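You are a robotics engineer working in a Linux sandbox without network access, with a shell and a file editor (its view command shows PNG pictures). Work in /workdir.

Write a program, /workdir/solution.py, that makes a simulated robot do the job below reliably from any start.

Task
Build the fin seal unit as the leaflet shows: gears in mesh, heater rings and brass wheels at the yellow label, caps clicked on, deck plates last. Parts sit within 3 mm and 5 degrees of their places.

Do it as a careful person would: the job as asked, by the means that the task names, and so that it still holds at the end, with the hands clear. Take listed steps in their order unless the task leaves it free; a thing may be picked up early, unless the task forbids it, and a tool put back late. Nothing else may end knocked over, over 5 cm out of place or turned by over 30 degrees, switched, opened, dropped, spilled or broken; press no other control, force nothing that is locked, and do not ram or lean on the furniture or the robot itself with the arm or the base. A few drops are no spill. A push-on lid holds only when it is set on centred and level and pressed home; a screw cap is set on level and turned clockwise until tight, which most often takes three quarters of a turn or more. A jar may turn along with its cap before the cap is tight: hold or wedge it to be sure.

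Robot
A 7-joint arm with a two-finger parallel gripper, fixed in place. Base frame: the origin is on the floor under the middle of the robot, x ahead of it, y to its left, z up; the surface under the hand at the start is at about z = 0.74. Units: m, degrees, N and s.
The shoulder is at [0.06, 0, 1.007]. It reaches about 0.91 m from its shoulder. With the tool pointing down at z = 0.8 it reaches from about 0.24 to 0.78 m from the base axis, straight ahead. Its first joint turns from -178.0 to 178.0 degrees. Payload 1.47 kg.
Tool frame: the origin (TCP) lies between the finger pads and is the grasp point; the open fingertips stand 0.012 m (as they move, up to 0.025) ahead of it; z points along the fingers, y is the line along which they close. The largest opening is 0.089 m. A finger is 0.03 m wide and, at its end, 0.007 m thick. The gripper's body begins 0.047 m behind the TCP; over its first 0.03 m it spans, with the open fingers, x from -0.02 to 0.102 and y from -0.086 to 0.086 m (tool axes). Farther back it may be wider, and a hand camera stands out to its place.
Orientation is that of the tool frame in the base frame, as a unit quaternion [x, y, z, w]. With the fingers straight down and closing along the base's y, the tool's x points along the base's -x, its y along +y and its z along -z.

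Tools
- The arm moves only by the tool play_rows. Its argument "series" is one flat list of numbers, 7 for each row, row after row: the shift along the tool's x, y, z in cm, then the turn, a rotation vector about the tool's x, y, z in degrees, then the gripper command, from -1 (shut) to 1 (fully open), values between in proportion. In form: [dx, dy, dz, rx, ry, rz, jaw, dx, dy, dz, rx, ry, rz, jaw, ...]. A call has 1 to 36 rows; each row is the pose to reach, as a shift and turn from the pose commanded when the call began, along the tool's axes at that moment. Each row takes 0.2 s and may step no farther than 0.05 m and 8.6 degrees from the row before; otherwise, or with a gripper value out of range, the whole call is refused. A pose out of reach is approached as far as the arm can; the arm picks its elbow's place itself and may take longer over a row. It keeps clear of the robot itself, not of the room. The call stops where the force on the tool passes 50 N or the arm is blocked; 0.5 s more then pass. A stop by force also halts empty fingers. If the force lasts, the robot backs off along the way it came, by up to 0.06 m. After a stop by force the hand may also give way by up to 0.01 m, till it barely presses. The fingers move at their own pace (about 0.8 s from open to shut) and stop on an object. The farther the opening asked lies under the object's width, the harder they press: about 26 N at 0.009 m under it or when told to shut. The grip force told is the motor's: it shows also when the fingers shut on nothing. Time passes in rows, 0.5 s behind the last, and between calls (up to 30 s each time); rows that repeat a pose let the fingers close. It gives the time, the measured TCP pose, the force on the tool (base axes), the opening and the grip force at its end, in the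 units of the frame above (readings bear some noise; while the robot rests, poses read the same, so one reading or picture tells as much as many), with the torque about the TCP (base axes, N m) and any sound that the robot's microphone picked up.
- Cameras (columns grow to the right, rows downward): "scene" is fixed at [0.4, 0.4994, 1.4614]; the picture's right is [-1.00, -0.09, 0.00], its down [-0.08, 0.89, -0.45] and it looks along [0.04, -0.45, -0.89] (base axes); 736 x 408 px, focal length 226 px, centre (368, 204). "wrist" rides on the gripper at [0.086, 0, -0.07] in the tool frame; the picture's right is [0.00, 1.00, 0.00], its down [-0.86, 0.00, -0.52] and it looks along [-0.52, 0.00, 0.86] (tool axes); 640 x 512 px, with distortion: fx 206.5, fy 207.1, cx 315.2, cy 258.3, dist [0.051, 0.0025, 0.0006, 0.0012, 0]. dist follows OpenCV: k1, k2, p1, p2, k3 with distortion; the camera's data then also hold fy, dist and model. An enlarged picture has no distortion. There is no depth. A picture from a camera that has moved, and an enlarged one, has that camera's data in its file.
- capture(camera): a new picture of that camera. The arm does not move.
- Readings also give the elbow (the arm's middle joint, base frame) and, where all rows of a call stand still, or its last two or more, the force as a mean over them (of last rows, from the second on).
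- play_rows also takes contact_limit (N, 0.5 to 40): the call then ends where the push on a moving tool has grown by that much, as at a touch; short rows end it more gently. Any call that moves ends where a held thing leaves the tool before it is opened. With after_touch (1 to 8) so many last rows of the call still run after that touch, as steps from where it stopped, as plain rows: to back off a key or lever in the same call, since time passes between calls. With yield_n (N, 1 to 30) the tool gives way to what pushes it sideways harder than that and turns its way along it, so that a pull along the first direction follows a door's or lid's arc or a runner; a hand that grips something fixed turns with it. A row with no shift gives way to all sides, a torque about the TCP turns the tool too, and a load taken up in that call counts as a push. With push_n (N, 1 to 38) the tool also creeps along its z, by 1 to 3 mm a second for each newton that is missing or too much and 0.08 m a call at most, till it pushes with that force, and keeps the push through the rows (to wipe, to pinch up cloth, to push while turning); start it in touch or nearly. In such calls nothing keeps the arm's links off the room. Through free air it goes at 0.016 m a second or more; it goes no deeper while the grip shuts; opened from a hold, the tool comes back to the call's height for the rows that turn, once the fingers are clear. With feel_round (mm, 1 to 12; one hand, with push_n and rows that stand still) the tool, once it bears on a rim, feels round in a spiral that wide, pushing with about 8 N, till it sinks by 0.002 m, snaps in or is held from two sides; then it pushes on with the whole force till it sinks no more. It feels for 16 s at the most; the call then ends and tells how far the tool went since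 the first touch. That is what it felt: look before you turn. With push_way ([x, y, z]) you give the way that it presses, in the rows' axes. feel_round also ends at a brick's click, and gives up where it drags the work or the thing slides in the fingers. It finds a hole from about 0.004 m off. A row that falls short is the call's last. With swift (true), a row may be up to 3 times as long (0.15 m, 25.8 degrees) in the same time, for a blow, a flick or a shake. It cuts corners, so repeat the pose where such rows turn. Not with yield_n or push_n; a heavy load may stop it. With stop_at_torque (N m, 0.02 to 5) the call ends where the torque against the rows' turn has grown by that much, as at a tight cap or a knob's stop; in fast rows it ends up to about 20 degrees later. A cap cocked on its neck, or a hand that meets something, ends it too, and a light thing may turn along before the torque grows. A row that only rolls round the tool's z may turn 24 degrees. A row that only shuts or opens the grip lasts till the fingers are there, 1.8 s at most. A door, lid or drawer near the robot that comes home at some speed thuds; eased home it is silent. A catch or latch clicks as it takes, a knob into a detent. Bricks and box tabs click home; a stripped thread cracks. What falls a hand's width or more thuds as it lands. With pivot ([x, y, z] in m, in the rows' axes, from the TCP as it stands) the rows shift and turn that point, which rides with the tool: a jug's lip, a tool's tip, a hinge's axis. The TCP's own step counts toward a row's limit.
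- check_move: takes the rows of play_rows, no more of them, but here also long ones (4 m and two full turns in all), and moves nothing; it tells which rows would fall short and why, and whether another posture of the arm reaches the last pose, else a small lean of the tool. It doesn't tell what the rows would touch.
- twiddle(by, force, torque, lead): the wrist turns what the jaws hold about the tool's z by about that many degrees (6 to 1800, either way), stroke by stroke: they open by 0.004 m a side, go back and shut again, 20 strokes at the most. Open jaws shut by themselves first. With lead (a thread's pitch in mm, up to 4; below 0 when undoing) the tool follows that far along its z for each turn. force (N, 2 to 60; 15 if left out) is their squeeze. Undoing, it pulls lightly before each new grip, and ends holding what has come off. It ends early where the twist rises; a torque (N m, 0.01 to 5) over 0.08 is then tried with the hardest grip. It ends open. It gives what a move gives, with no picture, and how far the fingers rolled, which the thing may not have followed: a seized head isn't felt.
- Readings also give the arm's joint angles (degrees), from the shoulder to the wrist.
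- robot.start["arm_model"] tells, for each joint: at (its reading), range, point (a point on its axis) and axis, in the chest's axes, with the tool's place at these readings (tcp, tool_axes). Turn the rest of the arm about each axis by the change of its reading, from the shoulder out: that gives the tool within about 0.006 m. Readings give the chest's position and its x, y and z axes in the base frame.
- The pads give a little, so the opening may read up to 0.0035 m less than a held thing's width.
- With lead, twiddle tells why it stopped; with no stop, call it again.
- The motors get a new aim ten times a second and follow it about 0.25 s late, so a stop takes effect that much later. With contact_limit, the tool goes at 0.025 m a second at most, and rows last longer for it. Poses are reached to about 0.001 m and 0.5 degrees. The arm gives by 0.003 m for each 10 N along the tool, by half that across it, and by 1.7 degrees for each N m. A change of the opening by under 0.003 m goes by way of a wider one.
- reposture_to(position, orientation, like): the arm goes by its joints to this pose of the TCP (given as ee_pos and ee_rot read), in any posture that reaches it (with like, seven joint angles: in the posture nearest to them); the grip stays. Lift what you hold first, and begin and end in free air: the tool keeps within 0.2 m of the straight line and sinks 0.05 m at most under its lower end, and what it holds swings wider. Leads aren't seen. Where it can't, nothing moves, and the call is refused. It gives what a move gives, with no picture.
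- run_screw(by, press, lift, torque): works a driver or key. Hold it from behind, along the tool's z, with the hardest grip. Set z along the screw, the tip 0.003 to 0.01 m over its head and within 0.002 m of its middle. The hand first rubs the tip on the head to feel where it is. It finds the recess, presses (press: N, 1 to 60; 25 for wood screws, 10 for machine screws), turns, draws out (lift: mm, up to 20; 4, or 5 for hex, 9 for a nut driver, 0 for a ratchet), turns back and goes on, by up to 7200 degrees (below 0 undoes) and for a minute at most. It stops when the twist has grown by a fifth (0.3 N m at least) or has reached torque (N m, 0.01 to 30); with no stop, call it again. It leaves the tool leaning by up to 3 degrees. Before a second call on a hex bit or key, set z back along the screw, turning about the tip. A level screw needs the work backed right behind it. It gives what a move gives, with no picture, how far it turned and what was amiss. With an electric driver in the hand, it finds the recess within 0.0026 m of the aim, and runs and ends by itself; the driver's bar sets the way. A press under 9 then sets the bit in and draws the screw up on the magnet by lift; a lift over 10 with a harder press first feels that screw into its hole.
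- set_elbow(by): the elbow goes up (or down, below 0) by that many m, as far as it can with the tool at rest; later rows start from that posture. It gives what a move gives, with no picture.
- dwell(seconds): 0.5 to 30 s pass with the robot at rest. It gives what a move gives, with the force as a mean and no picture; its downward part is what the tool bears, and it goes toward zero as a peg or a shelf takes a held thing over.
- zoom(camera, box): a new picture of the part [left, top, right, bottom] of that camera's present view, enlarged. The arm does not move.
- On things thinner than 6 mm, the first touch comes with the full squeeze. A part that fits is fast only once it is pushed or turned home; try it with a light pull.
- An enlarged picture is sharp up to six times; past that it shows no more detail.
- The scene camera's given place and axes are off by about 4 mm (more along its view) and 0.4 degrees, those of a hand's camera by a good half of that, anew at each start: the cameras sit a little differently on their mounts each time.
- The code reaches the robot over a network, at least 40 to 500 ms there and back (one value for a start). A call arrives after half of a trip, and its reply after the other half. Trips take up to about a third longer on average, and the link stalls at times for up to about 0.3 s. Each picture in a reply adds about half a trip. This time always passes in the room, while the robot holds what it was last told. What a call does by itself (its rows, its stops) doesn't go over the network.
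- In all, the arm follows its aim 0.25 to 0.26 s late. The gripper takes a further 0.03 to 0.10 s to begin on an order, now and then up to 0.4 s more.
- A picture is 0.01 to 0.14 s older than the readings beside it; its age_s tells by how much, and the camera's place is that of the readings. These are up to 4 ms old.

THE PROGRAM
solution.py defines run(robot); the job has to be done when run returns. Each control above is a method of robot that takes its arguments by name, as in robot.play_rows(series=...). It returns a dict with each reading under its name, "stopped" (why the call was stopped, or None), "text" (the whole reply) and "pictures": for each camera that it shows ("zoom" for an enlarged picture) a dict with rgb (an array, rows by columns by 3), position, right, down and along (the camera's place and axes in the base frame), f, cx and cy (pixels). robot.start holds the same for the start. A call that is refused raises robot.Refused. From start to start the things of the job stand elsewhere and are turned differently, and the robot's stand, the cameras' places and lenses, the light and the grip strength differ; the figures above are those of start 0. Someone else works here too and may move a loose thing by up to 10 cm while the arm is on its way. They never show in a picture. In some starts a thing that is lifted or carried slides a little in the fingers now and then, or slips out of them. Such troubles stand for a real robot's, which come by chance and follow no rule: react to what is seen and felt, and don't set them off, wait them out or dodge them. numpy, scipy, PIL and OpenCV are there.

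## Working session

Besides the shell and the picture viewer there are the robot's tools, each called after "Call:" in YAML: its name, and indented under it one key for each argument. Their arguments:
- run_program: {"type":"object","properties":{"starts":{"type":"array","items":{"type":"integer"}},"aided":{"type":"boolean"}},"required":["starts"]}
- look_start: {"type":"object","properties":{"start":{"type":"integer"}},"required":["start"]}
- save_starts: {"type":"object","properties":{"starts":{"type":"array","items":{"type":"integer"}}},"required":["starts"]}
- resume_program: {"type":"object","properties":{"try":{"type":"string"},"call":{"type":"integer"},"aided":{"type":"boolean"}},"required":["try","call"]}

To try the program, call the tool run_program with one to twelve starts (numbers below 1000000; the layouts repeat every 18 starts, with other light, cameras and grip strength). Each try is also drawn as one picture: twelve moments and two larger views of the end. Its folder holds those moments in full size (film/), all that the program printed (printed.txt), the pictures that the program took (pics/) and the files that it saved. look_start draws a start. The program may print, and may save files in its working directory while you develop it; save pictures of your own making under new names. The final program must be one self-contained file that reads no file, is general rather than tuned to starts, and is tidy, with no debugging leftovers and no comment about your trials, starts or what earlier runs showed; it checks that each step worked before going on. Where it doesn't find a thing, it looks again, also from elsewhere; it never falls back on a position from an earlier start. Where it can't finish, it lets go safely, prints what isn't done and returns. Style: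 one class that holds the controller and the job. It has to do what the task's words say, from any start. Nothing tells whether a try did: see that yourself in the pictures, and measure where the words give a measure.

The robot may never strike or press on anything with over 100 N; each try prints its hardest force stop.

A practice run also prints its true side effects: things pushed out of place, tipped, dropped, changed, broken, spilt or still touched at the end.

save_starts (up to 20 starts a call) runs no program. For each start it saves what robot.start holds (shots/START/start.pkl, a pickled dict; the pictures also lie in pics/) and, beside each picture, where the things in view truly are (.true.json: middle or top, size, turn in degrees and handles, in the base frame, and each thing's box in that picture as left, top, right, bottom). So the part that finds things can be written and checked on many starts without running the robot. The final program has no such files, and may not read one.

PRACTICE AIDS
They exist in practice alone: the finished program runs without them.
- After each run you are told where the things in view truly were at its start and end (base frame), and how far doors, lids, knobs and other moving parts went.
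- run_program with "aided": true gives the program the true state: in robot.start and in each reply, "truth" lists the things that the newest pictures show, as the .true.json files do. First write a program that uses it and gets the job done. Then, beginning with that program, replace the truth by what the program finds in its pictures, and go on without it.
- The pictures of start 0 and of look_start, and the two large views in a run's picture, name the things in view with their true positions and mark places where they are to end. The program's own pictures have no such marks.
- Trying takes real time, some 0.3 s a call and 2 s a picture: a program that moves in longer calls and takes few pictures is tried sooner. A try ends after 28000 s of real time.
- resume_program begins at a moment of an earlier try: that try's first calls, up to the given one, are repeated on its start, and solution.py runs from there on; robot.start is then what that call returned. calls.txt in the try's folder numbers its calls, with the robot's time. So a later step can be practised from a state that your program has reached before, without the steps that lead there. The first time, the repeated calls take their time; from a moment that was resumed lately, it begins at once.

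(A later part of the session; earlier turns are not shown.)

```bash
cd /workdir && wc -l dev/src.py && sed -n 1,420p dev/src.py
```

```text
1920 dev/src.py
"""Builds the fin seal unit: gears, idler, rings and spacers, wheels, caps and deck plates."""
import itertools
import sys  #D
from collections import namedtuple

import cv2
import numpy as np
from scipy.spatial import cKDTree
from scipy.spatial.transform import Rotation

MM = 1e-3
UP = np.array([0.0, 0.0, 1.0])

# A frame is a place and an orientation. A part's frame lies in the middle of its underside.
Frame = namedtuple("Frame", "pos rot")

# The part in the hand: its frame in the tool's as it was taken and as it is now, and the width of the grip.
Held = namedtuple("Held", "name frame taken width")

# grip: width between the fingers; floor: height of the part's surface under the fingertips;
# band: radii of the face whose colour tells the kind; rims: radii of the edges on its top.
Kind = namedtuple("Kind", "radius height grip floor band rims teeth root", defaults=(0, 0.0))
KINDS = {
    "steel gear": Kind(0.0271, 0.019, 0.022, 0.0073, (0.008, 0.021), (0.0105, 0.0068), 20, 0.02165),
    "idler": Kind(0.0221, 0.019, 0.022, 0.0073, (0.009, 0.016), (0.0105, 0.0068), 16, 0.01675),
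    "heater ring": Kind(0.0175, 0.014, 0.035, 0.0, (0.008, 0.0165), (0.0172, 0.0066)),
    "spacer": Kind(0.011, 0.014, 0.022, 0.0, (0.0073, 0.0102), (0.01045, 0.0068)),
    "brass wheel": Kind(0.0245, 0.013, 0.049, 0.0, (0.009, 0.023), (0.0238, 0.0068)),
    "green wheel": Kind(0.0245, 0.013, 0.049, 0.0, (0.0195, 0.0235), (0.024, 0.01835, 0.0068)),
    "cap": Kind(0.011, 0.0135, 0.022, 0.0, (0.0, 0.0095), (0.01025,)),
    "deck plate": Kind(0.12, 0.0203, 0.012, 0.0054, (), ()),
}

REVERSIBLE = ("heater ring", "spacer", "brass wheel", "green wheel")
SHINY = ("heater ring", "spacer", "deck plate")
BORE = 0.0068

# The base's x runs along its length, toward the yellow label's end; the labels lie at -y.
BASE_HALF = (0.125, 0.068)
BASE_TOP, STUB_TOP, SHAFT_TOP, POST_TOP, PIN_TOP = 0.017, 0.040, 0.072, 0.080, 0.0866
POST_X, POST_Y = (0.0984, 0.1096), (0.0136, 0.0494)
PIN = (0.104, 0.022)
LABELS, LABEL_Y = ((-0.0801, -0.0099), (0.012, 0.078)), (-0.0658, -0.0544)
HOT = ((0.045, -0.025), (0.045, 0.025))
COLD = ((-0.045, -0.025), (-0.045, 0.025))
STUB = (0.0, 0.025)

# A deck plate's x runs along its length; the rail lies at +y.
PLATE_HALF = (0.118, 0.025)
RAIL_Y, HOLE_Y, HOLE_RADIUS = (0.013, 0.0247), -0.00606, 0.00386

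# The places in the leaflet's order: kind, place on the base, turn in degrees.
Slot = namedtuple("Slot", "name xy z turn")
SLOTS = (
    [Slot("steel gear", xy, BASE_TOP, 9 * (xy[1] > 0)) for xy in HOT + COLD]
    + [Slot("idler", STUB, BASE_TOP, 0)]
    + [Slot("heater ring", xy, 0.036, 0) for xy in HOT]
    + [Slot("spacer", xy, 0.036, 0) for xy in COLD]
    + [Slot("brass wheel", xy, 0.050, 0) for xy in HOT]
    + [Slot("green wheel", xy, 0.050, 0) for xy in COLD]
    + [Slot("cap", xy, 0.063, 0) for xy in HOT + COLD]
    + [Slot("deck plate", (0.0, side * (PIN[1] - HOLE_Y)), POST_TOP, 90 - 90 * side) for side in (1, -1)]
)

FULL_OPENING, FINGER_GAP = 0.0889, 0.009
WRIST_BACK, WRIST_SIDE, ARM_LENGTH = 0.247, 0.076, 0.638
UPPER_ARM, FOREARM, FOREARM_KINK = 0.297, 0.351, 12.7
WRIST_TURN = 165
SIDE_GIVE = 0.2 * MM
HAND_MARGINS = np.array([0, 0, 0, 0.001, 0.003, 0.007, 0.008])
TRAVEL_HEIGHT = 0.14
PUSH = 0.05
MAP_STEP, MAP_SIZE = 0.004, 520
SWEEPS = ((1, 0.57), (-1, 0.6), (1, 0.46), (-1, 0.5))
ATTEMPTS = 10


class Trouble(Exception):
    """A step did not work; it may be tried again."""


class FinSealBuilder:
    """The arm's controller, the camera's work and the job itself."""

    def __init__(self, robot):
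        self.robot = robot
        self.state = start = robot.start
        self.aim = self.measured()
        self.opening = FULL_OPENING
        self.shoulder = np.add(start["chest position"], start["arm_model"]["point"][1])
        self.lens = start["pictures"]["wrist"]
        self.eye = np.array([0.086, 0.0, -0.0706])
        self.eye_axes = np.array([[0, 1, 0], [-0.8557, 0, -0.5175], [-0.5175, 0, 0.8557]])
        self.mount = np.zeros(6)
        # The table's hue in this light follows from that of the gripper's body, at the picture's foot.
        self.tone = np.median(self.hue(self.lens["rgb"][470:505, 200:440]), axis=(0, 1)) + [0.06, 0.16]
        self.table = 0.74
        self.map_corner = self.shoulder[:2] - MAP_STEP * MAP_SIZE / 2
        self.bare = np.zeros((MAP_SIZE, MAP_SIZE), np.uint8)
        self.tabletop = np.zeros((MAP_SIZE, MAP_SIZE), np.float32)
        self.relief = np.zeros((MAP_SIZE, MAP_SIZE), np.float32)
        self.leaflet = np.zeros((0, 3))
        self.surfaces = {}
        self.attitudes = self.downward(0) * Rotation.from_euler(
            "XY", list(itertools.product(range(-30, 31, 5), range(-45, 66, 5))), degrees=True)
        self.base = None
        self.loose = []
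        self.done = []
        self.held = None
        self.clicked = False
        self.focus = self.aim.pos
        self.failures = []
        self.leniency = 0.0
        self.sweeps = itertools.cycle(SWEEPS)
        self.shots = 0  #D
        self.log = open("log.txt", "w")  #D
        self.truth = None  #D

    def note(self, *words):  #D
        with np.printoptions(precision=2, suppress=True, linewidth=200):  #D
            print(f"[{self.state['time_s']:.0f}s p{self.shots}]", *[round(w, 3) if isinstance(w, float) else w for w in words], file=self.log, flush=True)  #D

    def keep(self, tag, picture, **more):  #D
        import pickle  #D
        pickle.dump(dict(picture=picture, mount=self.mount, table=self.table, base=self.base and tuple(self.base), tool=tuple(self.measured()), width=self.state["width"], truth=self.truth, tone=self.tone, loose=[dict(p, frame=tuple(p["frame"])) for p in self.loose], **more), open(f"v{self.shots:03d}_{tag}.pkl", "wb"))  #D

    # ---------------------------------------------------------------- geometry

    @staticmethod
    def wrap(angle, period=360.0):
        return (angle + period / 2) % period - period / 2

    @staticmethod
    def ramp(x, zero, one):
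        return np.clip((x - zero) / (one - zero), 0, 1).astype(np.float32)

    @staticmethod
    def spin(degrees):
        return Rotation.from_euler("z", degrees, degrees=True)

    @staticmethod
    def yaw(rot):
        """Where a frame's x points, read from its y, which stays level."""
        x, y, _ = rot.apply([0, 1, 0])
        return np.degrees(np.arctan2(y, x)) + (90 if rot.apply(UP)[2] < 0 else -90)

    @staticmethod
    def lean(rot):
        """How far a frame's z is from pointing up."""
        return np.degrees(np.arccos(np.clip(rot.apply(UP)[2], -1, 1)))

    @staticmethod
    def place(frame, points):
        return frame.rot.apply(points) + frame.pos

    @staticmethod
    def local(frame, points):
        return frame.rot.inv().apply(np.subtract(points, frame.pos))

    def chain(self, outer, inner):
        return Frame(self.place(outer, inner.pos), outer.rot * inner.rot)

    def invert(self, frame):
        return Frame(self.local(frame, np.zeros(3)), frame.rot.inv())

    @staticmethod
    def turned(frame, pivot, degrees):
        """The frame, turned about the pivot by a rotation vector."""
        turn = Rotation.from_rotvec(degrees, degrees=True)
        return Frame(pivot + turn.apply(frame.pos - pivot), turn * frame.rot)

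    @staticmethod
    def lifted(frame, by):
        return Frame(frame.pos + by * UP, frame.rot)

    def flat(self, xy, yaw=0.0):
        """The frame of a thing that lies on the table."""
        return Frame(np.array([xy[0], xy[1], self.table]), self.spin(yaw))

    def downward(self, heading, tilt=0.0):
        """Fingers down, the camera on the side of heading, the fingers leaning that way by tilt."""
        return self.spin(heading) * Rotation.from_euler("XY", [180, tilt], degrees=True)

    def polar(self, pos):
        x, y = np.subtract(pos[:2], self.shoulder[:2])
        return np.hypot(x, y), np.degrees(np.arctan2(y, x))

    def around(self, radius, bearing, z):
        return np.r_[self.shoulder[:2], z] + self.spin(bearing).apply([radius, 0, 0])

    @staticmethod
    def circle(x, y, z, radius, count=24):
        """Points of an edge, each with the edge's direction."""
        a = np.arange(count) * 2 * np.pi / count
        return np.c_[x + radius * np.cos(a), y + radius * np.sin(a), z + 0 * a, -np.sin(a), np.cos(a), 0 * a]

    @staticmethod
    def rectangle(xs, ys, z, spacing):
        (x0, x1), (y0, y1) = sorted(xs), sorted(ys)
        corners = np.array([[x0, y0, z], [x1, y0, z], [x1, y1, z], [x0, y1, z]])
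        sides = []
        for a, b in zip(corners, np.roll(corners, -1, 0)):
            length = np.linalg.norm(b - a)
            count = max(3, int(length / spacing))
            share = (np.arange(count)[:, None] + 0.7) / (count + 0.4)
            sides.append(np.hstack([a + share * (b - a), np.tile((b - a) / length, (count, 1))]))
        return np.vstack(sides)

    # ---------------------------------------------------------------- the hand's room

    @staticmethod
    def fingertip(opening):
        """How far the fingertips stand ahead of the TCP; they swing on 55 mm links."""
        return np.sqrt(0.055 ** 2 - (opening / 2 - 0.009) ** 2) - 0.03

    def hand_blocks(self, opening):
        """Boxes round the hand's +y half, from the fingertip up: two opposite corners each."""
        tip, half = self.fingertip(opening), opening / 2
        return np.array([
            [-0.015, half, tip - 0.0075, 0.015, half + 0.0075, tip],
            [-0.015, half, tip - 0.040, 0.015, half + 0.0145, tip - 0.0075],
            [-0.016, half, tip - 0.048, 0.016, half + 0.022, tip - 0.040],
            [-0.018, half, tip - 0.057, 0.018, half + 0.031, tip - 0.048],
            [-0.020, half, -0.077, 0.020, half + 0.042, tip - 0.057],
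            [-0.030, -0.045, -0.140, 0.105, 0.045, -0.047],
            [-0.055, -0.055, -0.300, 0.055, 0.055, -0.085]])

    def hand_corners(self, opening):
        """The corners of those boxes: by box, by half of the hand and by corner."""
        corners = np.array([list(itertools.product(*block.reshape(2, 3).T)) for block in self.hand_blocks(opening)])
        return np.stack([corners, corners * [1, -1, 1]], axis=1)

    def hand_gaps(self, tool, opening, points):
        """Each point's distance from each box of the hand."""
        blocks, p = self.hand_blocks(opening), self.local(tool, points)
        p[:, 1] = np.abs(p[:, 1])
        out = np.maximum(blocks[:, :3] - p[:, None], p[:, None] - blocks[:, 3:])
        return np.linalg.norm(np.maximum(out, 0), axis=2) + np.minimum(out.max(2), 0)

    def clearances(self, tool, opening, obstacles):
        """Each box's least distance from the obstacles, less a margin that grows up the hand."""
        near = obstacles[np.linalg.norm(obstacles[:, :2] - tool.pos[:2], axis=1) < 0.25]
        return self.hand_gaps(tool, opening, near).min(0) - HAND_MARGINS if len(near) else 1 - HAND_MARGINS

    def wrist_room(self, tool, obstacles):
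        return np.linalg.norm(obstacles - self.place(tool, -WRIST_BACK * UP), axis=1).min() - 0.1

    def solids(self, name, spacing):
        """A thing as upright prisms: each one's outline and its lower and upper height."""
        def disc(x, y, radius):
            return self.circle(x, y, 0, radius, max(8, int(2 * np.pi * radius / spacing)))

        def block(xs, ys):
            return self.rectangle(xs, ys, 0, spacing)

        if name == "base":
            solids = [(block(*[(-h, h) for h in BASE_HALF]), 0, BASE_TOP), (disc(*STUB, 6 * MM), BASE_TOP, STUB_TOP)]
            solids += [(block(xs, LABEL_Y), BASE_TOP, BASE_TOP) for xs in LABELS]
            for x, y in HOT + COLD:
                solids += [(disc(x, y, 6 * MM), BASE_TOP, SHAFT_TOP),
                           (block(np.copysign(POST_X, x), np.copysign(POST_Y, y)), BASE_TOP, POST_TOP),
                           (disc(*np.copysign(PIN, (x, y)), 3 * MM), POST_TOP, PIN_TOP)]
            return solids
        kind = KINDS[name]
        if name == "deck plate":
            length, width = [(-h, h) for h in PLATE_HALF]
            return [(block(length, width), 0, kind.floor), (block(length, RAIL_Y), kind.floor, kind.height)]
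        hub = [(disc(0, 0, kind.grip / 2), kind.floor, kind.height)] if kind.floor else []
        return [(disc(0, 0, kind.radius), 0, kind.floor or kind.height)] + hub

    def surface(self, name, spacing=4 * MM):
        """Points all over a thing, each with the surface's normal."""
        if (name, spacing) not in self.surfaces:
            points = []
            for outline, low, high in self.solids(name, spacing):
                wall = np.c_[outline[:, :3], np.cross(outline[:, 3:], UP)]
                points += [wall + np.r_[z * UP, 0, 0, 0] for z in np.linspace(low, high, 2 + int((high - low) / spacing))]
                face = self.grid(np.ptp(wall[:, :2], axis=0).max() / 2, spacing) + wall[:, :3].mean(0)
                face = face[(face @ wall[:, 3:].T < (wall[:, :3] * wall[:, 3:]).sum(1)).all(1)]
                sides = ((high, UP),) if low or name == "base" else ((high, UP), (low, -UP))
                points += [np.c_[face + z * UP, np.tile(normal, (len(face), 1))] for z, normal in sides]
            self.surfaces[name, spacing] = np.vstack(points)
        return self.surfaces[name, spacing]

    def shell(self, name, frame, spacing=4 * MM):
        return self.place(frame, self.surface(name, spacing)[:, :3])

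    def things(self, without=None):
        """The name and frame of the base, of each fitted part and of each loose one."""
        return ([("base", self.base)]
                + [(slot.name, self.seat(slot)) for slot in self.done
                   if not isinstance(without, Slot) or slot.xy != without.xy]
                + [(part["name"], part["frame"]) for part in self.loose if part is not without])

    def obstacles(self, without=None, spacing=4 * MM):
        """Points on the leaflet, the unit and the loose parts."""
        return np.vstack([self.leaflet] + [self.shell(*thing, spacing) for thing in self.things(without)])

    def spare_reach(self, tool):
        """How much farther the arm could stretch at this pose."""
        axis = tool.rot.apply(UP)
        flange = tool.pos - WRIST_BACK * axis - self.shoulder
        side = flange - axis * (flange @ axis)
        return ARM_LENGTH - np.linalg.norm(flange - WRIST_SIDE * side / np.linalg.norm(side))

    def is_easy(self, tool):
        """Whether the arm takes this pose, and one above it, with the wrist well short of straight."""
        if min(self.spare_reach(tool), self.spare_reach(self.lifted(tool, 0.06))) < 0:
            return False
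        wrist, span = self.place(tool, -WRIST_BACK * UP), ARM_LENGTH - self.spare_reach(tool)
        radius, bearing = self.polar(wrist)
        pitch = np.arctan2(self.shoulder[2] - wrist[2], radius - WRIST_SIDE) + np.arccos(
            min((span ** 2 + FOREARM ** 2 - UPPER_ARM ** 2) / (2 * span * FOREARM), 1))
        forearm = Rotation.from_euler("ZY", [bearing, np.degrees(pitch) + FOREARM_KINK], degrees=True)
        _, aside, up = forearm.inv().apply(tool.rot.apply(UP))
        return 0.4 * abs(aside) - up > 0.33 and abs(self.wrist_turn(tool)) < WRIST_TURN

    def in_reach(self, tool):
        """The pose, drawn toward the robot as far as needed."""
        radius, bearing = self.polar(tool.pos)
        while radius > 0.3 and (self.spare_reach(tool) < 0
                                or self.clearances(tool, self.opening, self.leaflet).min() < 0):
            radius -= 2 * MM
            tool = Frame(self.around(radius, bearing, tool.pos[2]), tool.rot)
        return tool

    def raised(self, tool):
        """The pose above the given one at which the hand and what it holds pass over everything."""
        hang = -tool.rot.apply(self.shell(*self.held[:2]))[:, 2].min() if self.held else 0
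        return self.in_reach(Frame(np.r_[tool.pos[:2], self.table + TRAVEL_HEIGHT + max(hang - 0.036, 0)], tool.rot))

    def leaned(self, tool, pivot):
        """The pose, leaning outward about the pivot by the few degrees that bring it within reach."""
        axis = self.spin(self.polar(tool.pos)[1]).apply([0, -1, 0])
        for _ in range(10):
            if self.spare_reach(self.lifted(tool, 0.04)) < -4 * MM:
                tool = self.turned(tool, pivot, 0.5 * axis)
        return tool

    def wrist_turn(self, tool):
        return self.wrap(self.yaw(tool.rot) - self.polar(tool.pos)[1])

    # ---------------------------------------------------------------- motion

    def measured(self):
        return Frame(np.array(self.state["ee_pos"], float), Rotation.from_quat(self.state["ee_rot"]))

    def play(self, waypoints, step=0.03, **options):
        """Goes straight from pose to pose; tells whether the last one was reached."""
        poses = []
        for a, b in zip([self.aim] + waypoints, waypoints):
            shift, turn = b.pos - a.pos, (b.rot * a.rot.inv()).as_rotvec(degrees=True)
            count = 1 + int(max(np.linalg.norm(shift) / step, np.linalg.norm(turn) / 8))
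            poses += [Frame(a.pos + s * shift, Rotation.from_rotvec(s * turn, degrees=True) * a.rot)
                      for s in np.arange(1, count + 1) / count]
        for first in range(0, len(poses), 20):
            batch, series = poses[first:first + 20], []
            for pose in batch:
                turn = (self.aim.rot.inv() * pose.rot).as_rotvec(degrees=True)
                series += [*100 * self.local(self.aim, pose.pos), *turn, 2 * self.opening / FULL_OPENING - 1]
            self.state = self.robot.play_rows(series=[float(x) for x in series], **options)
            now, way = self.measured(), batch[-1].pos - self.aim.pos
            if not self.state["stopped"]:
                self.aim = batch[-1]
            elif "contact_limit" in options and way.any():
                self.aim = Frame(self.aim.pos + way * ((now.pos - self.aim.pos) @ way) / (way @ way), self.aim.rot)
            else:
                self.aim = now
            if self.state["stopped"] or self.state.get("heard"):  #D
                self.note("   stopped:", str(self.state["stopped"])[:150], "heard", self.state.get("heard"), "F", self.state["wrist_force"], now.pos * 1000, self.state["joint angles"])  #D
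            self.clicked |= "snap" in str(self.state.get("heard"))
            self.check_grip()
            if self.state["stopped"]:
                return False
        return True

    def check_grip(self):
        """Notices a part that has slipped out of the fingers."""
        if self.held and self.state["width"] < self.held.width - 5 * MM:
            name, self.held, self.focus = self.held.name, None, self.measured().pos
            self.note(self.state["text"])  #D
            raise Trouble(f"the {name} slipped out of the fingers")

    def rise(self, by, **options):
        return self.play([self.lifted(self.aim, by)], **options)

    def rise_clear(self):
        """Goes straight up to the height from which the hand passes over everything."""
        lack = self.raised(self.aim).pos[2] - self.aim.pos[2]
        if lack > 5 * MM and not self.play([self.lifted(self.aim, max(lack - 0.04, lack / 2)), self.raised(self.aim)]):
            raise Trouble("the way up was cut short")

    def settle(self, goal, within=0.6 * MM, lever=0.06):
        """Brings the measured pose, and not only the commanded one, to the goal."""
        for _ in range(4):
            now = self.measured()
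            shift, turn = goal.pos - now.pos, goal.rot * now.rot.inv()
            if max(np.linalg.norm(shift * [1, 1, 0.5]), lever * turn.magnitude()) < within:
                break
            if not self.play([Frame(self.aim.pos + shift, turn * self.aim.rot)], contact_limit=8):
                raise Trouble("the hand met something")

    def set_fingers(self, opening):
        self.opening = opening
        self.play([self.aim])

    def posture(self, goal):
        """Goes by the joints, to the posture with the elbow up; tells whether there was a way."""
        like = [self.polar(goal.pos)[1], 0, 0, 100, 0, 80, -self.wrist_turn(goal)]
        try:
            self.state = self.robot.reposture_to(position=goal.pos.tolist(), orientation=goal.rot.as_quat().tolist(),
                                                 like=[float(a) for a in like])
        except self.robot.Refused:
            self.note("   posture refused", goal.pos * 1000, self.state["joint angles"])  #D
            return False
        self.aim = self.measured() if self.state["stopped"] else goal
        self.note("   posture", self.state["stopped"], self.state["joint angles"])  #D
        self.check_grip()
        return not self.state["stopped"]
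```

```bash
cd /workdir && sed -n 420,850p dev/src.py
```

```text
    def mend_posture(self):
        """Brings an elbow that has wandered to one side back up, high over the table."""
        bearing, turn = self.polar(self.aim.pos)[1], self.wrist_turn(self.aim)
        self.note("   mend", self.state["joint angles"])  #D
        for height, share in ((0.28, 1), (0.34, 0.5), (0.4, 0)):
            high = Frame(self.around(0.5, bearing, self.table + height), self.downward(bearing + share * turn))
            self.play([high], 0.048)
            if self.aim.pos[2] > self.table + 0.2 and self.posture(high):
                return

    def arc(self, start, goal):
        """Poses from start to goal round the robot, within the wrist's range and steeply leaning only at the ends."""
        a, b = (np.r_[self.polar(f.pos), f.pos[2], self.wrist_turn(f),
                      np.degrees(np.arcsin(f.rot.apply([1, 0, 0])[2]))] for f in (start, goal))
        change = b - a
        length = np.linalg.norm([change[0], np.radians(change[1]) * max(a[0], b[0]), change[2]])
        count = 1 + int(max(length / 0.04, np.hypot(change[1] + change[3], change[4]) / 7.5))
        way = [a + change * i / count for i in range(1, count)]
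        for pose in way:
            pose[4] = min(pose[4], max(0, *(end[4] - 3 * abs(pose[3] - end[3]) / 4 for end in (a, b))))
        return [self.in_reach(Frame(self.around(r, bearing, z), self.downward(bearing + turn, tilt)))
                for r, bearing, z, turn, tilt in way] + [goal]

    def travel(self, goal):
        """Goes over everything on the table, and in front of the leaflet, to a pose as high."""
        self.rise_clear()
        if abs(self.state["joint angles"][2]) > (75 if self.held else 40):
            self.mend_posture()
        path = self.arc(self.aim, goal)
        if min(self.clearances(pose, self.opening, self.leaflet).min() for pose in path) < 0.01:
            near, far = (Frame(self.around(min(self.polar(f.pos)[0], 0.54), self.polar(f.pos)[1], f.pos[2]), f.rot)
                         for f in (self.aim, goal))
            path = self.arc(self.aim, near) + self.arc(near, far) + self.arc(far, goal)
        arrived, now = self.play(path, 0.048), self.measured()
        if not arrived or np.linalg.norm(now.pos - goal.pos) > 0.015:
            self.mend_posture()
            raise Trouble("the way was cut short")
        drift = Rotation.from_rotvec(0.3 * (now.rot * goal.rot.inv()).as_rotvec())
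        self.aim = Frame(goal.pos + 0.3 * (now.pos - goal.pos), drift * goal.rot)

    # ---------------------------------------------------------------- pictures

    def look(self, points, lowest_row=400):
        """An enlarged picture from the hand's camera that takes in the points."""
        seen = (self.local(self.measured(), points) - self.eye) @ self.eye_axes.T
        xy = seen[:, :2] / np.maximum(seen[:, 2:], 0.3 * np.linalg.norm(seen, axis=1, keepdims=True))
        square = (xy ** 2).sum(1, keepdims=True)
        uv = (self.lens["f"] * xy * (1 + self.lens["dist"][0] * square) + [self.lens["cx"], self.lens["cy"]])
        uv = np.clip(uv, [90, 10], [540, lowest_row])
        middle, half = (uv.min(0) + uv.max(0)) / 2, max(44, *np.ptp(uv, axis=0) * [0.4, 0.5])
        bottom = min(max(middle[1] + half, 2 * half), lowest_row)
        box = [middle[0] - 1.25 * half, max(bottom - 2 * half, 0), middle[0] + 1.25 * half, bottom]
        reply = self.robot.zoom(camera="wrist", box=[int(np.clip(x, 0, 640)) for x in box])
        picture = reply["pictures"]["zoom"]
        self.truth = reply.get("truth")  #D
        self.shots += 1  #D
        self.keep(sys._getframe(1).f_code.co_name, picture, held=self.held and (self.held[0], tuple(self.held[1])), done=[SLOTS.index(slot) for slot in self.done])  #D
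        return self.prepare(picture)

    def prepare(self, picture):
        u, _, vt = np.linalg.svd(np.array([picture["right"], picture["down"], picture["along"]], float))
        rgb = np.asarray(picture["rgb"], np.float32)
        log = cv2.GaussianBlur(np.log(rgb + 30), (0, 0), 0.9)
        gx, gy = (cv2.Sobel(log, cv2.CV_32F, dx, 1 - dx) / 8 for dx in (1, 0))
        plates = [self.seat(slot) for slot in self.done if slot.name == "deck plate"]
        if self.held and self.held.name == "deck plate":
            plates.append(self.chain(self.measured(), self.held.frame))
        return {"rgb": cv2.GaussianBlur(rgb, (0, 0), 0.7), "axes": u @ vt, "f": picture["f"],
                "position": np.array(picture["position"], float),
                "centre": np.array([picture["cx"], picture["cy"]]) - 0.5,
                "slopes": np.dstack([(gx * gx).mean(2), (gx * gy).mean(2), (gy * gy).mean(2)]),
                "tool": self.measured(), "opening": self.state["width"], "held": self.held, "plates": plates}

    def camera(self, view, mount=None):
        """The view's 3 x 4 projection, with the camera's true seat on its mount."""
        mount = self.mount if mount is None else mount
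        lens = np.array([[view["f"], 0, view["centre"][0]], [0, view["f"], view["centre"][1]], [0, 0, 1]])
        place = np.c_[view["axes"], -view["axes"] @ view["position"] - mount[3:]]
        return lens @ cv2.Rodrigues(mount[:3])[0] @ place

    def project(self, view, points, mount=None):
        matrix = self.camera(view, mount)
        seen = points @ matrix[:, :3].T + matrix[:, 3]
        return seen[..., :2] / np.maximum(seen[..., 2:], 1e-3)

    @staticmethod
    def sample(image, uv):
        flat = np.clip(uv, -99, 9999).astype(np.float32).reshape(-1, uv.shape[-2], 2)
        return cv2.remap(image, flat, None, cv2.INTER_LINEAR).reshape(uv.shape[:-1] + image.shape[2:])

    def past_hand(self, view):
        """A mask of the picture that leaves out the fingers and what they hold."""
        shapes = [self.place(view["tool"], box) for box in self.hand_corners(view["opening"])[:5].reshape(-1, 8, 3)]
        if view["held"]:
            shapes.append(self.span(view["held"].name, self.chain(view["tool"], view["held"].frame), 3 * MM))
        mask = np.ones(view["rgb"].shape[:2], np.float32)
        for shape in shapes:
            cv2.fillConvexPoly(mask, cv2.convexHull(self.project(view, shape).astype(np.int32)), 0)
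        return mask

    @staticmethod
    def plane(corner, step, z):
        """From a cell of a level map to its place in the room."""
        return np.array([[step, 0, corner[0]], [0, step, corner[1]], [0, 0, z], [0, 0, 1]])

    def top_view(self, view, corner, size, step, z):
        """The picture redrawn on the level plane at z, as maps of how much each cell looks like each thing."""
        matrix = self.camera(view) @ self.plane(corner, step, z)
        flags = cv2.INTER_LINEAR | cv2.WARP_INVERSE_MAP
        rgb = cv2.warpPerspective(view["rgb"], matrix, (size, size), flags=flags)
        seen = cv2.warpPerspective(self.past_hand(view), matrix, (size, size), flags=flags)
        ahead = np.add.outer(matrix[2, 1] * np.arange(size), matrix[2, 0] * np.arange(size)) + matrix[2, 2]
        return self.colours(rgb, (seen > 0.99) & (ahead > 0), step)

    @staticmethod
    def hue(rgb):
        """How red and how yellow each pixel is, whatever its brightness."""
        return -np.diff(np.log(np.asarray(rgb, np.float32) + 8), axis=2)

    def colours(self, rgb, seen, step):
        """Sorts colours by how they differ from the table's, which takes out the light's cast."""
        hue, tone = self.hue(rgb), self.tone
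        for spread in (0.09, 0.04):
            off = np.abs(hue - tone)
            plain = seen & (off[..., 0] < spread) & (off[..., 1] < spread) & (rgb[..., 1] > 35)
            if plain.sum() > 0.05 * seen.sum():
                tone = np.median(hue[plain][::7], axis=0)
        red, yellow = hue[..., 0] - tone[0], hue[..., 1] - tone[1]
        usual = np.median(rgb[..., 1][plain][::7]) if plain.any() else 120.0
        plain, window = plain.astype(np.float32), (int(0.07 / step) | 1,) * 2
        light = (rgb[..., 1] * (cv2.blur(plain, window) + 0.02)
                 / (cv2.blur(plain * rgb[..., 1], window) + 0.02 * usual))
        ramp = self.ramp
        dull = ramp(abs(red + 0.04), 0.2, 0.14) * ramp(yellow, -0.45, -0.35) * ramp(yellow, 0.2, 0.1)
        glare, black = ramp(light, 1.3, 1.5), ramp(rgb.max(2) / usual, 0.3, 0.22)
        grey = np.maximum(ramp(yellow, -0.04, -0.09), glare) * dull
        tan = ramp(abs(red), 0.08, 0.05) * ramp(abs(yellow), 0.09, 0.055)
        gold = ramp(yellow, 0.25, 0.5) * ramp(red, -0.25, -0.15)
        maps = {"seen": 1.0, "light": np.log(light + 0.05), "table": tan * (1 - glare),
                "base": ramp(red, 0.1, 0.25) * (1 - gold) * (1 - black), "label": gold,
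                "steel gear": np.maximum(grey * ramp(light, 1.0, 0.8), black),
                "idler": tan * ramp(light, 0.95, 1.15),
                "heater ring": grey * ramp(light, 0.8, 1.1),
                "spacer": grey,
                "brass wheel": np.maximum(gold, 0.9 * glare),
                "green wheel": ramp(red, -0.12, -0.3) * ramp(yellow, -0.25, -0.1),
                "cap": ramp(yellow, -0.4, -0.6),
                "deck plate": grey * ramp(light, 0.55, 0.8)}
        return {name: (m * seen).astype(np.float32) for name, m in maps.items()}

    # ---------------------------------------------------------------- finding things

    def round_parts(self, view, centre, half):
        """The round parts that lie on the table within half of the centre."""
        step, corner = 1.25 * MM, np.asarray(centre[:2]) - half
        maps = self.top_view(view, corner, int(2 * half / step), step, self.table + 0.012)
        foot, above = view["position"][:2], view["position"][2] - self.table
        reach = np.hypot(*np.mgrid[-28:29, -28:29]) * step
        found = []
        for name, kind in KINDS.items():
            if not kind.band:
                continue
            face = (reach >= kind.band[0]) & (reach <= kind.band[1])
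            rim = (reach >= kind.radius + MM) & (reach <= kind.radius + 6 * MM)
            match = cv2.filter2D(maps[name], -1, (face / face.sum() - rim / rim.sum()).astype(np.float32))
            peaks = (match == cv2.dilate(match, np.ones((9, 9), np.uint8))) & (match > 0.25)
            for cell in np.argwhere(peaks)[:, ::-1]:
                xy = corner + cell * step
                wall = (foot - xy) * (kind.floor or kind.height) / above
                score = self.likeness(maps, name, cell, step, wall)
                on_post = self.covers("base", self.base, xy + (foot - xy) * (POST_TOP - 0.012) / above)
                if score > (0.7 if on_post else 0.4):
                    xy = xy - (foot - xy) * (0.012 - 0.8 * (kind.floor or kind.height)) / above
                    found.append({"name": name, "frame": self.flat(xy), "score": score})
        return found

    def likeness(self, maps, name, cell, step, wall):
        """How much the spot looks like that part, standing free; wall is where its side shows."""
        kind = KINDS[name]
        angles = np.arange(96) * 2 * np.pi / 96
        spokes = np.c_[np.cos(angles), np.sin(angles)]

        def ring(layer, inner, outer, shift=0.0):
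            radii = np.linspace(inner, outer, 4)[:, None, None]
            return self.sample(maps[layer], cell + (radii * spokes + shift) / step).mean(0)

        beyond = kind.radius + 3.5 * MM, kind.radius + 7 * MM, np.outer(spokes @ wall > 0, wall)
        free = (ring("seen", *beyond) - ring("deck plate" if name == "idler" else name, *beyond)).mean()
        shape = 0.0 if name == "idler" else free ** 3
        if kind.teeth:
            wave = np.exp(1j * kind.teeth * angles)
            teeth = max(abs((ring(layer, kind.root + MM, kind.radius - MM, np.array(shift)) * wave).mean())
                        for shift in itertools.product((-1.5 * MM, 0, 1.5 * MM), repeat=2)
                        for layer in (name, "light"))
            shape = max(shape, free * self.ramp(teeth, 0.04, 0.1))
        score = float(shape * ring(name, *kind.band).mean() * self.ramp(ring("table", *beyond).mean(), 0.15, 0.6))
        return max(score, 0) ** 0.5 if name == "idler" else score

    def oblongs(self, layer, corner, half_size):
        """The places where a map shows a filled rectangle of that size, best first."""
        x, y = np.meshgrid(*[np.arange(-40, 41) * MAP_STEP] * 2)
        best, turns = np.zeros_like(layer), np.zeros_like(layer)
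        for turn in np.arange(0, 180, 2.5):
            c, s = np.cos(np.radians(turn)), np.sin(np.radians(turn))
            out = np.maximum(abs(c * x + s * y) - half_size[0], abs(c * y - s * x) - half_size[1])
            inside = self.ramp(out, MAP_STEP / 2, -MAP_STEP / 2)
            rim = self.ramp(out, 3.5 * MAP_STEP, 2.5 * MAP_STEP) - inside
            match = cv2.filter2D(layer, -1, inside / inside.sum() - rim / rim.sum())
            turns[match > best] = turn
            best = np.maximum(best, match)
        peaks = (best == cv2.dilate(best, np.ones((15, 15), np.uint8))) & (best > 0.4)
        return sorted(({"frame": self.flat(corner + MAP_STEP * np.array([col, row]), turns[row, col]),
                        "score": float(best[row, col])} for row, col in np.argwhere(peaks)),
                      key=lambda thing: -thing["score"])

    def plates(self, views, metal, corner):
        """The deck plates that lie on the table, each measured in the picture that shows it best."""
        name, found = "deck plate", []
        for thing in self.oblongs(metal, corner, PLATE_HALF):
            outline = self.place(thing["frame"], self.rectangle(*[(-h, h) for h in PLATE_HALF], 0, 0.03)[:, :3])
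            fits = [self.measure(view, name, thing["frame"]) for view in views if thing["score"] > 0.55
                    and self.sample(self.past_hand(view), self.project(view, outline)).mean() > 0.85]
            frame, share = max(fits, key=lambda fit: fit[1], default=(None, 0))
            if share > 0.6:
                found.append({"name": name, "frame": frame, "score": thing["score"]})
        return found

    def find_base(self, red, gold):
        """The red plate, turned so that the yellow label lies where it should."""
        for thing in self.oblongs(red, self.map_corner, BASE_HALF):
            spots = np.array([[x, y, 0] for x in np.linspace(*LABELS[1], 8) for y in np.linspace(-0.07, -0.05, 5)])
            frames = [Frame(thing["frame"].pos, self.spin(turn) * thing["frame"].rot) for turn in (0, 180)]
            label = [self.on_map(gold, self.place(frame, spots)).mean() for frame in frames]
            self.note("base", thing["score"], thing["frame"].pos * 1000, np.array(label))  #D
            if max(label) > 0.05 + 2 * min(label):
                return frames[int(np.argmax(label))]
        return None

    def find_leaflet(self, paper):
        """Points on the leaflet's face, which leans back from the edge that it stands on."""
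        block = np.ones((5, 5), np.uint8)
        paper = cv2.morphologyEx(cv2.morphologyEx(paper.astype(np.uint8), cv2.MORPH_CLOSE, block), cv2.MORPH_OPEN, block)
        sides = []
        for contour in cv2.findContours(paper, cv2.RETR_EXTERNAL, cv2.CHAIN_APPROX_NONE)[0]:
            if cv2.contourArea(contour) * MAP_STEP ** 2 > 0.015:
                hull = self.map_corner + MAP_STEP * cv2.approxPolyDP(cv2.convexHull(contour), 3, True)[:, 0]
                sides += [(a, b) for a, b in zip(hull, np.roll(hull, -1, 0)) if self.polar((a + b) / 2)[0] > 0.5]
        if sides:
            a, b = max(sides, key=lambda side: self.wrap(self.polar(side[0])[1] - self.polar(side[1])[1]))
            back = self.spin(90).apply(np.r_[b - a, 0]) / np.linalg.norm(b - a)
            self.note("leaflet", a * 1000, b * 1000, back)  #D
            self.leaflet = np.array([np.r_[a + s * (b - a), self.table] + h * (UP + 0.55 * back)
                                     for s in np.linspace(0, 1, 30) for h in np.linspace(0, 0.27, 19)])

    def covers(self, name, frame, xy):
        """Whether the point lies on the base or the part."""
        x, y, _ = np.abs(self.spin(-self.yaw(frame.rot)).apply(np.r_[xy[:2] - frame.pos[:2], 0]))
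        half = {"base": BASE_HALF, "deck plate": PLATE_HALF}.get(name)
        if half:
            return x < half[0] + 5 * MM and y < half[1] + 5 * MM
        return np.hypot(x, y) < KINDS[name].radius + 7 * MM

    def remember(self, found):
        """Adds sightings to the list of loose parts; of two at one place, the larger and clearer stays."""
        kept = []
        for part in sorted(found + self.loose,
                           key=lambda p: (not p.get("stray"), -p["score"] - 10 * KINDS[p["name"]].radius)):
            xy = part["frame"].pos
            on_table = self.polar(xy)[0] < 0.95 and self.on_map(self.tabletop, xy[None])[0] > 0.5
            taken = [("base", self.base)] + [(other["name"], other["frame"]) for other in kept if not other.get("stray")]
            if part.get("stray") or on_table and not any(self.covers(*thing, xy) for thing in taken) and all(
                    np.linalg.norm(self.middle(part) - self.middle(other)) > 0.012 for other in kept):
                kept.append(part)
        self.loose = kept

    def forget(self, part):
        self.loose = [other for other in self.loose if other is not part]

    def on_map(self, layer, points):
        return self.sample(layer, (points[..., :2] - self.map_corner) / MAP_STEP)

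    def survey(self, with_base=False):
        """Sweeps the hand's camera over the table, each time along another way, and maps it."""
        views, (side, radius) = [], next(self.sweeps)

        def view_at(bearing):
            goal = Frame(self.around(radius, bearing, self.table + 0.34), self.downward(bearing + 90 * side))
            if not self.posture(goal):
                return False
            corners = [self.place(goal, [x, y, 0.34]) for x in (-0.3, 0.26) for y in (-0.45, 0.45)]
            views.append(self.look(np.array(corners), 230 if self.held else 285))
            beyond = [self.around(r, bearing + way * a, 0) for r in np.arange(0.35, 0.88, 0.03) for a in (8, 12, 16)]
            return self.on_map(self.table_maps(views[-1])["table"], np.array(beyond)).mean() > 0.12

        self.rise_clear()
        first = self.polar(self.aim.pos)[1]
        if self.aim.pos[2] < self.table + 0.2:
            self.travel(Frame(self.around(radius, first, self.table + 0.3), self.downward(first + 90 * side)))
        for way, bearing in ((1, first), (-1, first - 22)):
            while view_at(bearing) and abs(bearing) < 135:
                bearing += 22 * way
        if len(views) < 2:
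            self.mend_posture()
            raise Trouble("the sweep was cut short")
        self.digest(views, with_base)
        return views

    def table_maps(self, view):
        return self.top_view(view, self.map_corner, MAP_SIZE, MAP_STEP, self.table + 0.008)

    def map_cells(self, z):
        return np.dstack([*np.meshgrid(*[np.arange(MAP_SIZE)] * 2), np.ones((MAP_SIZE, MAP_SIZE))]) @ self.plane(
            self.map_corner, MAP_STEP, z)[:3].T

    def digest(self, views, with_base=False):
        """Joins the views of a sweep into one map and finds the things on it."""
        cells, maps = self.map_cells(self.table)[..., :2], [self.table_maps(view) for view in views]
        nearest = np.argmin([np.linalg.norm(cells - view["position"][:2], axis=2) + 9 * (1 - layers["seen"])
                             for view, layers in zip(views, maps)], axis=0)
        ever = {name: np.max([layers[name] for layers in maps], axis=0) for name in maps[0]}
        bare = (np.choose(nearest, [layers["table"] for layers in maps]) > 0.5).astype(np.uint8)
        wide = cv2.findNonZero(cv2.morphologyEx(bare, cv2.MORPH_OPEN, np.ones((9, 9), np.uint8)))
        if wide is None:
            raise Trouble("the table is not in view")
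        self.bare, self.tabletop = bare, cv2.fillConvexPoly(0 * self.tabletop, cv2.convexHull(wide), 1)
        if with_base:
            red = np.maximum(ever["base"], ever["label"]) * (1 - ever["table"])
            self.base = self.find_base(red, ever["label"]) or self.base
        if self.base is None:
            return
        plates = self.plates(views, np.choose(nearest, [layers["deck plate"] for layers in maps]), self.map_corner)
        paper = (ever["heater ring"] + ever["base"] > 0.5) & (ever["table"] < 0.5)
        for frame, half in [(self.base, BASE_HALF)] + [(plate["frame"], PLATE_HALF) for plate in plates]:
            inside = np.abs(self.local(frame, np.c_[cells.reshape(-1, 2), np.zeros(MAP_SIZE ** 2)])[:, :2])
            paper &= (inside > np.add(half, 0.012)).any(1).reshape(paper.shape)
        if not len(self.leaflet):
            self.find_leaflet(paper)
        self.remember(plates + [part for view in views for part in self.round_parts(view, view["position"], 0.42)])
        self.note("map", [(p["name"][:5], round(p["score"], 2), *np.round(p["frame"].pos[:2] * 1000).astype(int).tolist()) for p in self.loose])  #D

    # ---------------------------------------------------------------- measuring by edges

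    def edges(self, name, eye):
        """The edges of a thing that a camera at eye (in the thing's frame) can see."""
        if name == "base":
            edges = [self.rectangle((-0.12484, 0.12484), (-0.06773, 0.06773), 0.0151, 8 * MM)]
            edges += [self.rectangle(xs, LABEL_Y, 0.0178, 5 * MM) for xs in LABELS]
            for sx, sy in itertools.product((-1, 1), repeat=2):
                edges += [self.rectangle(np.multiply(sx, POST_X), np.multiply(sy, POST_Y), POST_TOP, 3 * MM),
                          self.circle(sx * HOT[1][0], sy * HOT[1][1], SHAFT_TOP, 4.06 * MM, 12)]
            return np.vstack(edges)
        kind = KINDS[name]
        if name == "deck plate":
            length = (-PLATE_HALF[0], PLATE_HALF[0])
            sheet = self.rectangle(length, (-PLATE_HALF[1], 0.0123), kind.floor, 3 * MM)
            return np.vstack([sheet[sheet[:, 1] < 0.012], self.rectangle(length, RAIL_Y, kind.height, 3 * MM)]
                             + [self.circle(x, HOLE_Y, kind.floor, HOLE_RADIUS) for x in (-PIN[0], PIN[0])])
        edges = [self.circle(0, 0, kind.height, r, int(24 + 2000 * r)) for r in kind.rims]
        if kind.teeth:
            edges.append(self.teeth_edges(kind, eye))
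        else:
            foot = self.circle(0, 0, 0.5 * MM, kind.radius, int(24 + 1000 * kind.radius))
            edges.append(foot[np.einsum("ij,ij->i", foot[:, :2], eye[:2] - foot[:, :2]) > 0.02 * kind.radius])
        return np.vstack(edges)

    def teeth_edges(self, kind, eye):
        """The upper and lower edges of a gear's teeth, where they stand against the background."""
        depths, widths = np.array([4.1, 2.1, 0.8, 0]) * MM, np.array([1.55, 1.5, 1.0, 0.6]) * MM
        tooth = [[kind.radius - d, side * w, 0, side, -slope, 0]
                 for d, w, slope in zip(depths, widths, (0, 0.2, 0.45)) for side in (-1, 1)]
        tooth = np.array(tooth + [[kind.radius, 0, 0, 0, -1, 0]], float)
        gap = self.spin(180 / kind.teeth)
        tooth = np.vstack([tooth, np.r_[gap.apply([kind.root, 0, 0]), gap.apply([0, -1, 0])]])
        ring = np.vstack([np.hstack([turn.apply(tooth[:, :3]), turn.apply(tooth[:, 3:])])
                          for turn in (self.spin(360 * i / kind.teeth) for i in range(kind.teeth))])
        edges = np.vstack([ring, ring + [0, 0, kind.floor, 0, 0, 0]])
        outside = edges[:, :3] + 0.3 * MM * np.cross(UP, edges[:, 3:])
        heights = np.r_[np.linspace(0, kind.floor, 8), np.linspace(kind.floor, kind.height, 5)][:, None, None]
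        rays = outside + (eye - outside) * (heights - outside[:, 2:]) / (eye[2] - outside[:, 2:])
        radius = np.hypot(rays[..., 0], rays[..., 1])
        aside = radius * np.abs(self.wrap(np.arctan2(rays[..., 1], rays[..., 0]), 2 * np.pi / kind.teeth))
        solid = (radius < kind.root) | (aside < np.interp(radius, kind.radius - depths, widths, right=-1))
        solid[8:] = radius[8:] < kind.grip / 2
        return edges[~solid.any(0)]

    def visible(self, view, name, frame):
        """The edges of a thing that lie in the picture and are not behind the fingers."""
        edges = self.edges(name, self.local(frame, view["position"]))
        points = self.place(frame, edges[:, :3])
        uv = self.project(view, points)
        shown = ((uv > 6) & (uv < np.subtract(view["rgb"].shape[1::-1], 6))).all(1)
        eye = self.local(view["tool"], view["position"])
        way = self.local(view["tool"], points) - eye
        for x in (0.015, 0.0, -0.015):
            share = np.clip((x - eye[0]) / np.minimum(way[:, :1], -1e-6), 0.5, 1)
            crossing = self.place(view["tool"], eye + share * way)
            shown &= self.hand_gaps(view["tool"], view["opening"], crossing)[:, :3].min(1) > 0.8 * MM
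        for plate in view["plates"] if name == "base" else []:
            eye, far = self.local(plate, view["position"]), self.local(plate, points)
            for z in (0, KINDS["deck plate"].height):
                crossing = eye + (far - eye) * (z - eye[2]) / (far[:, 2:] - eye[2])
                shown &= (np.abs(crossing[:, :2]) > np.add(PLATE_HALF, MM)).any(1)
        return edges[shown]

    def normals(self, view, frame, edges):
        """Where the edges lie in the picture, and the directions across them."""
        points = self.place(frame, edges[:, :3])
        uv = self.project(view, points)
        along = self.project(view, points + 1e-4 * frame.rot.apply(edges[:, 3:])) - uv
        return uv, along[:, ::-1] * [-1, 1] / np.linalg.norm(along, axis=1, keepdims=True)

    def strength(self, slopes, uv, normals):
        """How sharply the picture changes across each direction."""
        weights = np.stack([normals[:, 0] ** 2, 2 * normals[:, 0] * normals[:, 1], normals[:, 1] ** 2], 1)
        return np.sqrt(np.maximum((self.sample(slopes, uv) * weights).sum(-1), 0))

    def scale(self, view, frame):
        """Pixels to a metre, at the thing."""
        return view["f"] / ((frame.pos - view["position"]) @ view["axes"][2])

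    def best_match(self, view, name, frames, shifts):
        """Of the frames, each moved by each shift, the one whose edges fit the picture best."""
        blur = max(0.7, 0.35 * MM * self.scale(view, frames[0]))
        slopes = cv2.GaussianBlur(view["slopes"], (0, 0), blur)
        best = (-1, None)
        for frame in frames:
            edges = self.visible(view, name, frame)
            if len(edges) < 12:
                continue
            _, normals = self.normals(view, frame, edges)
```

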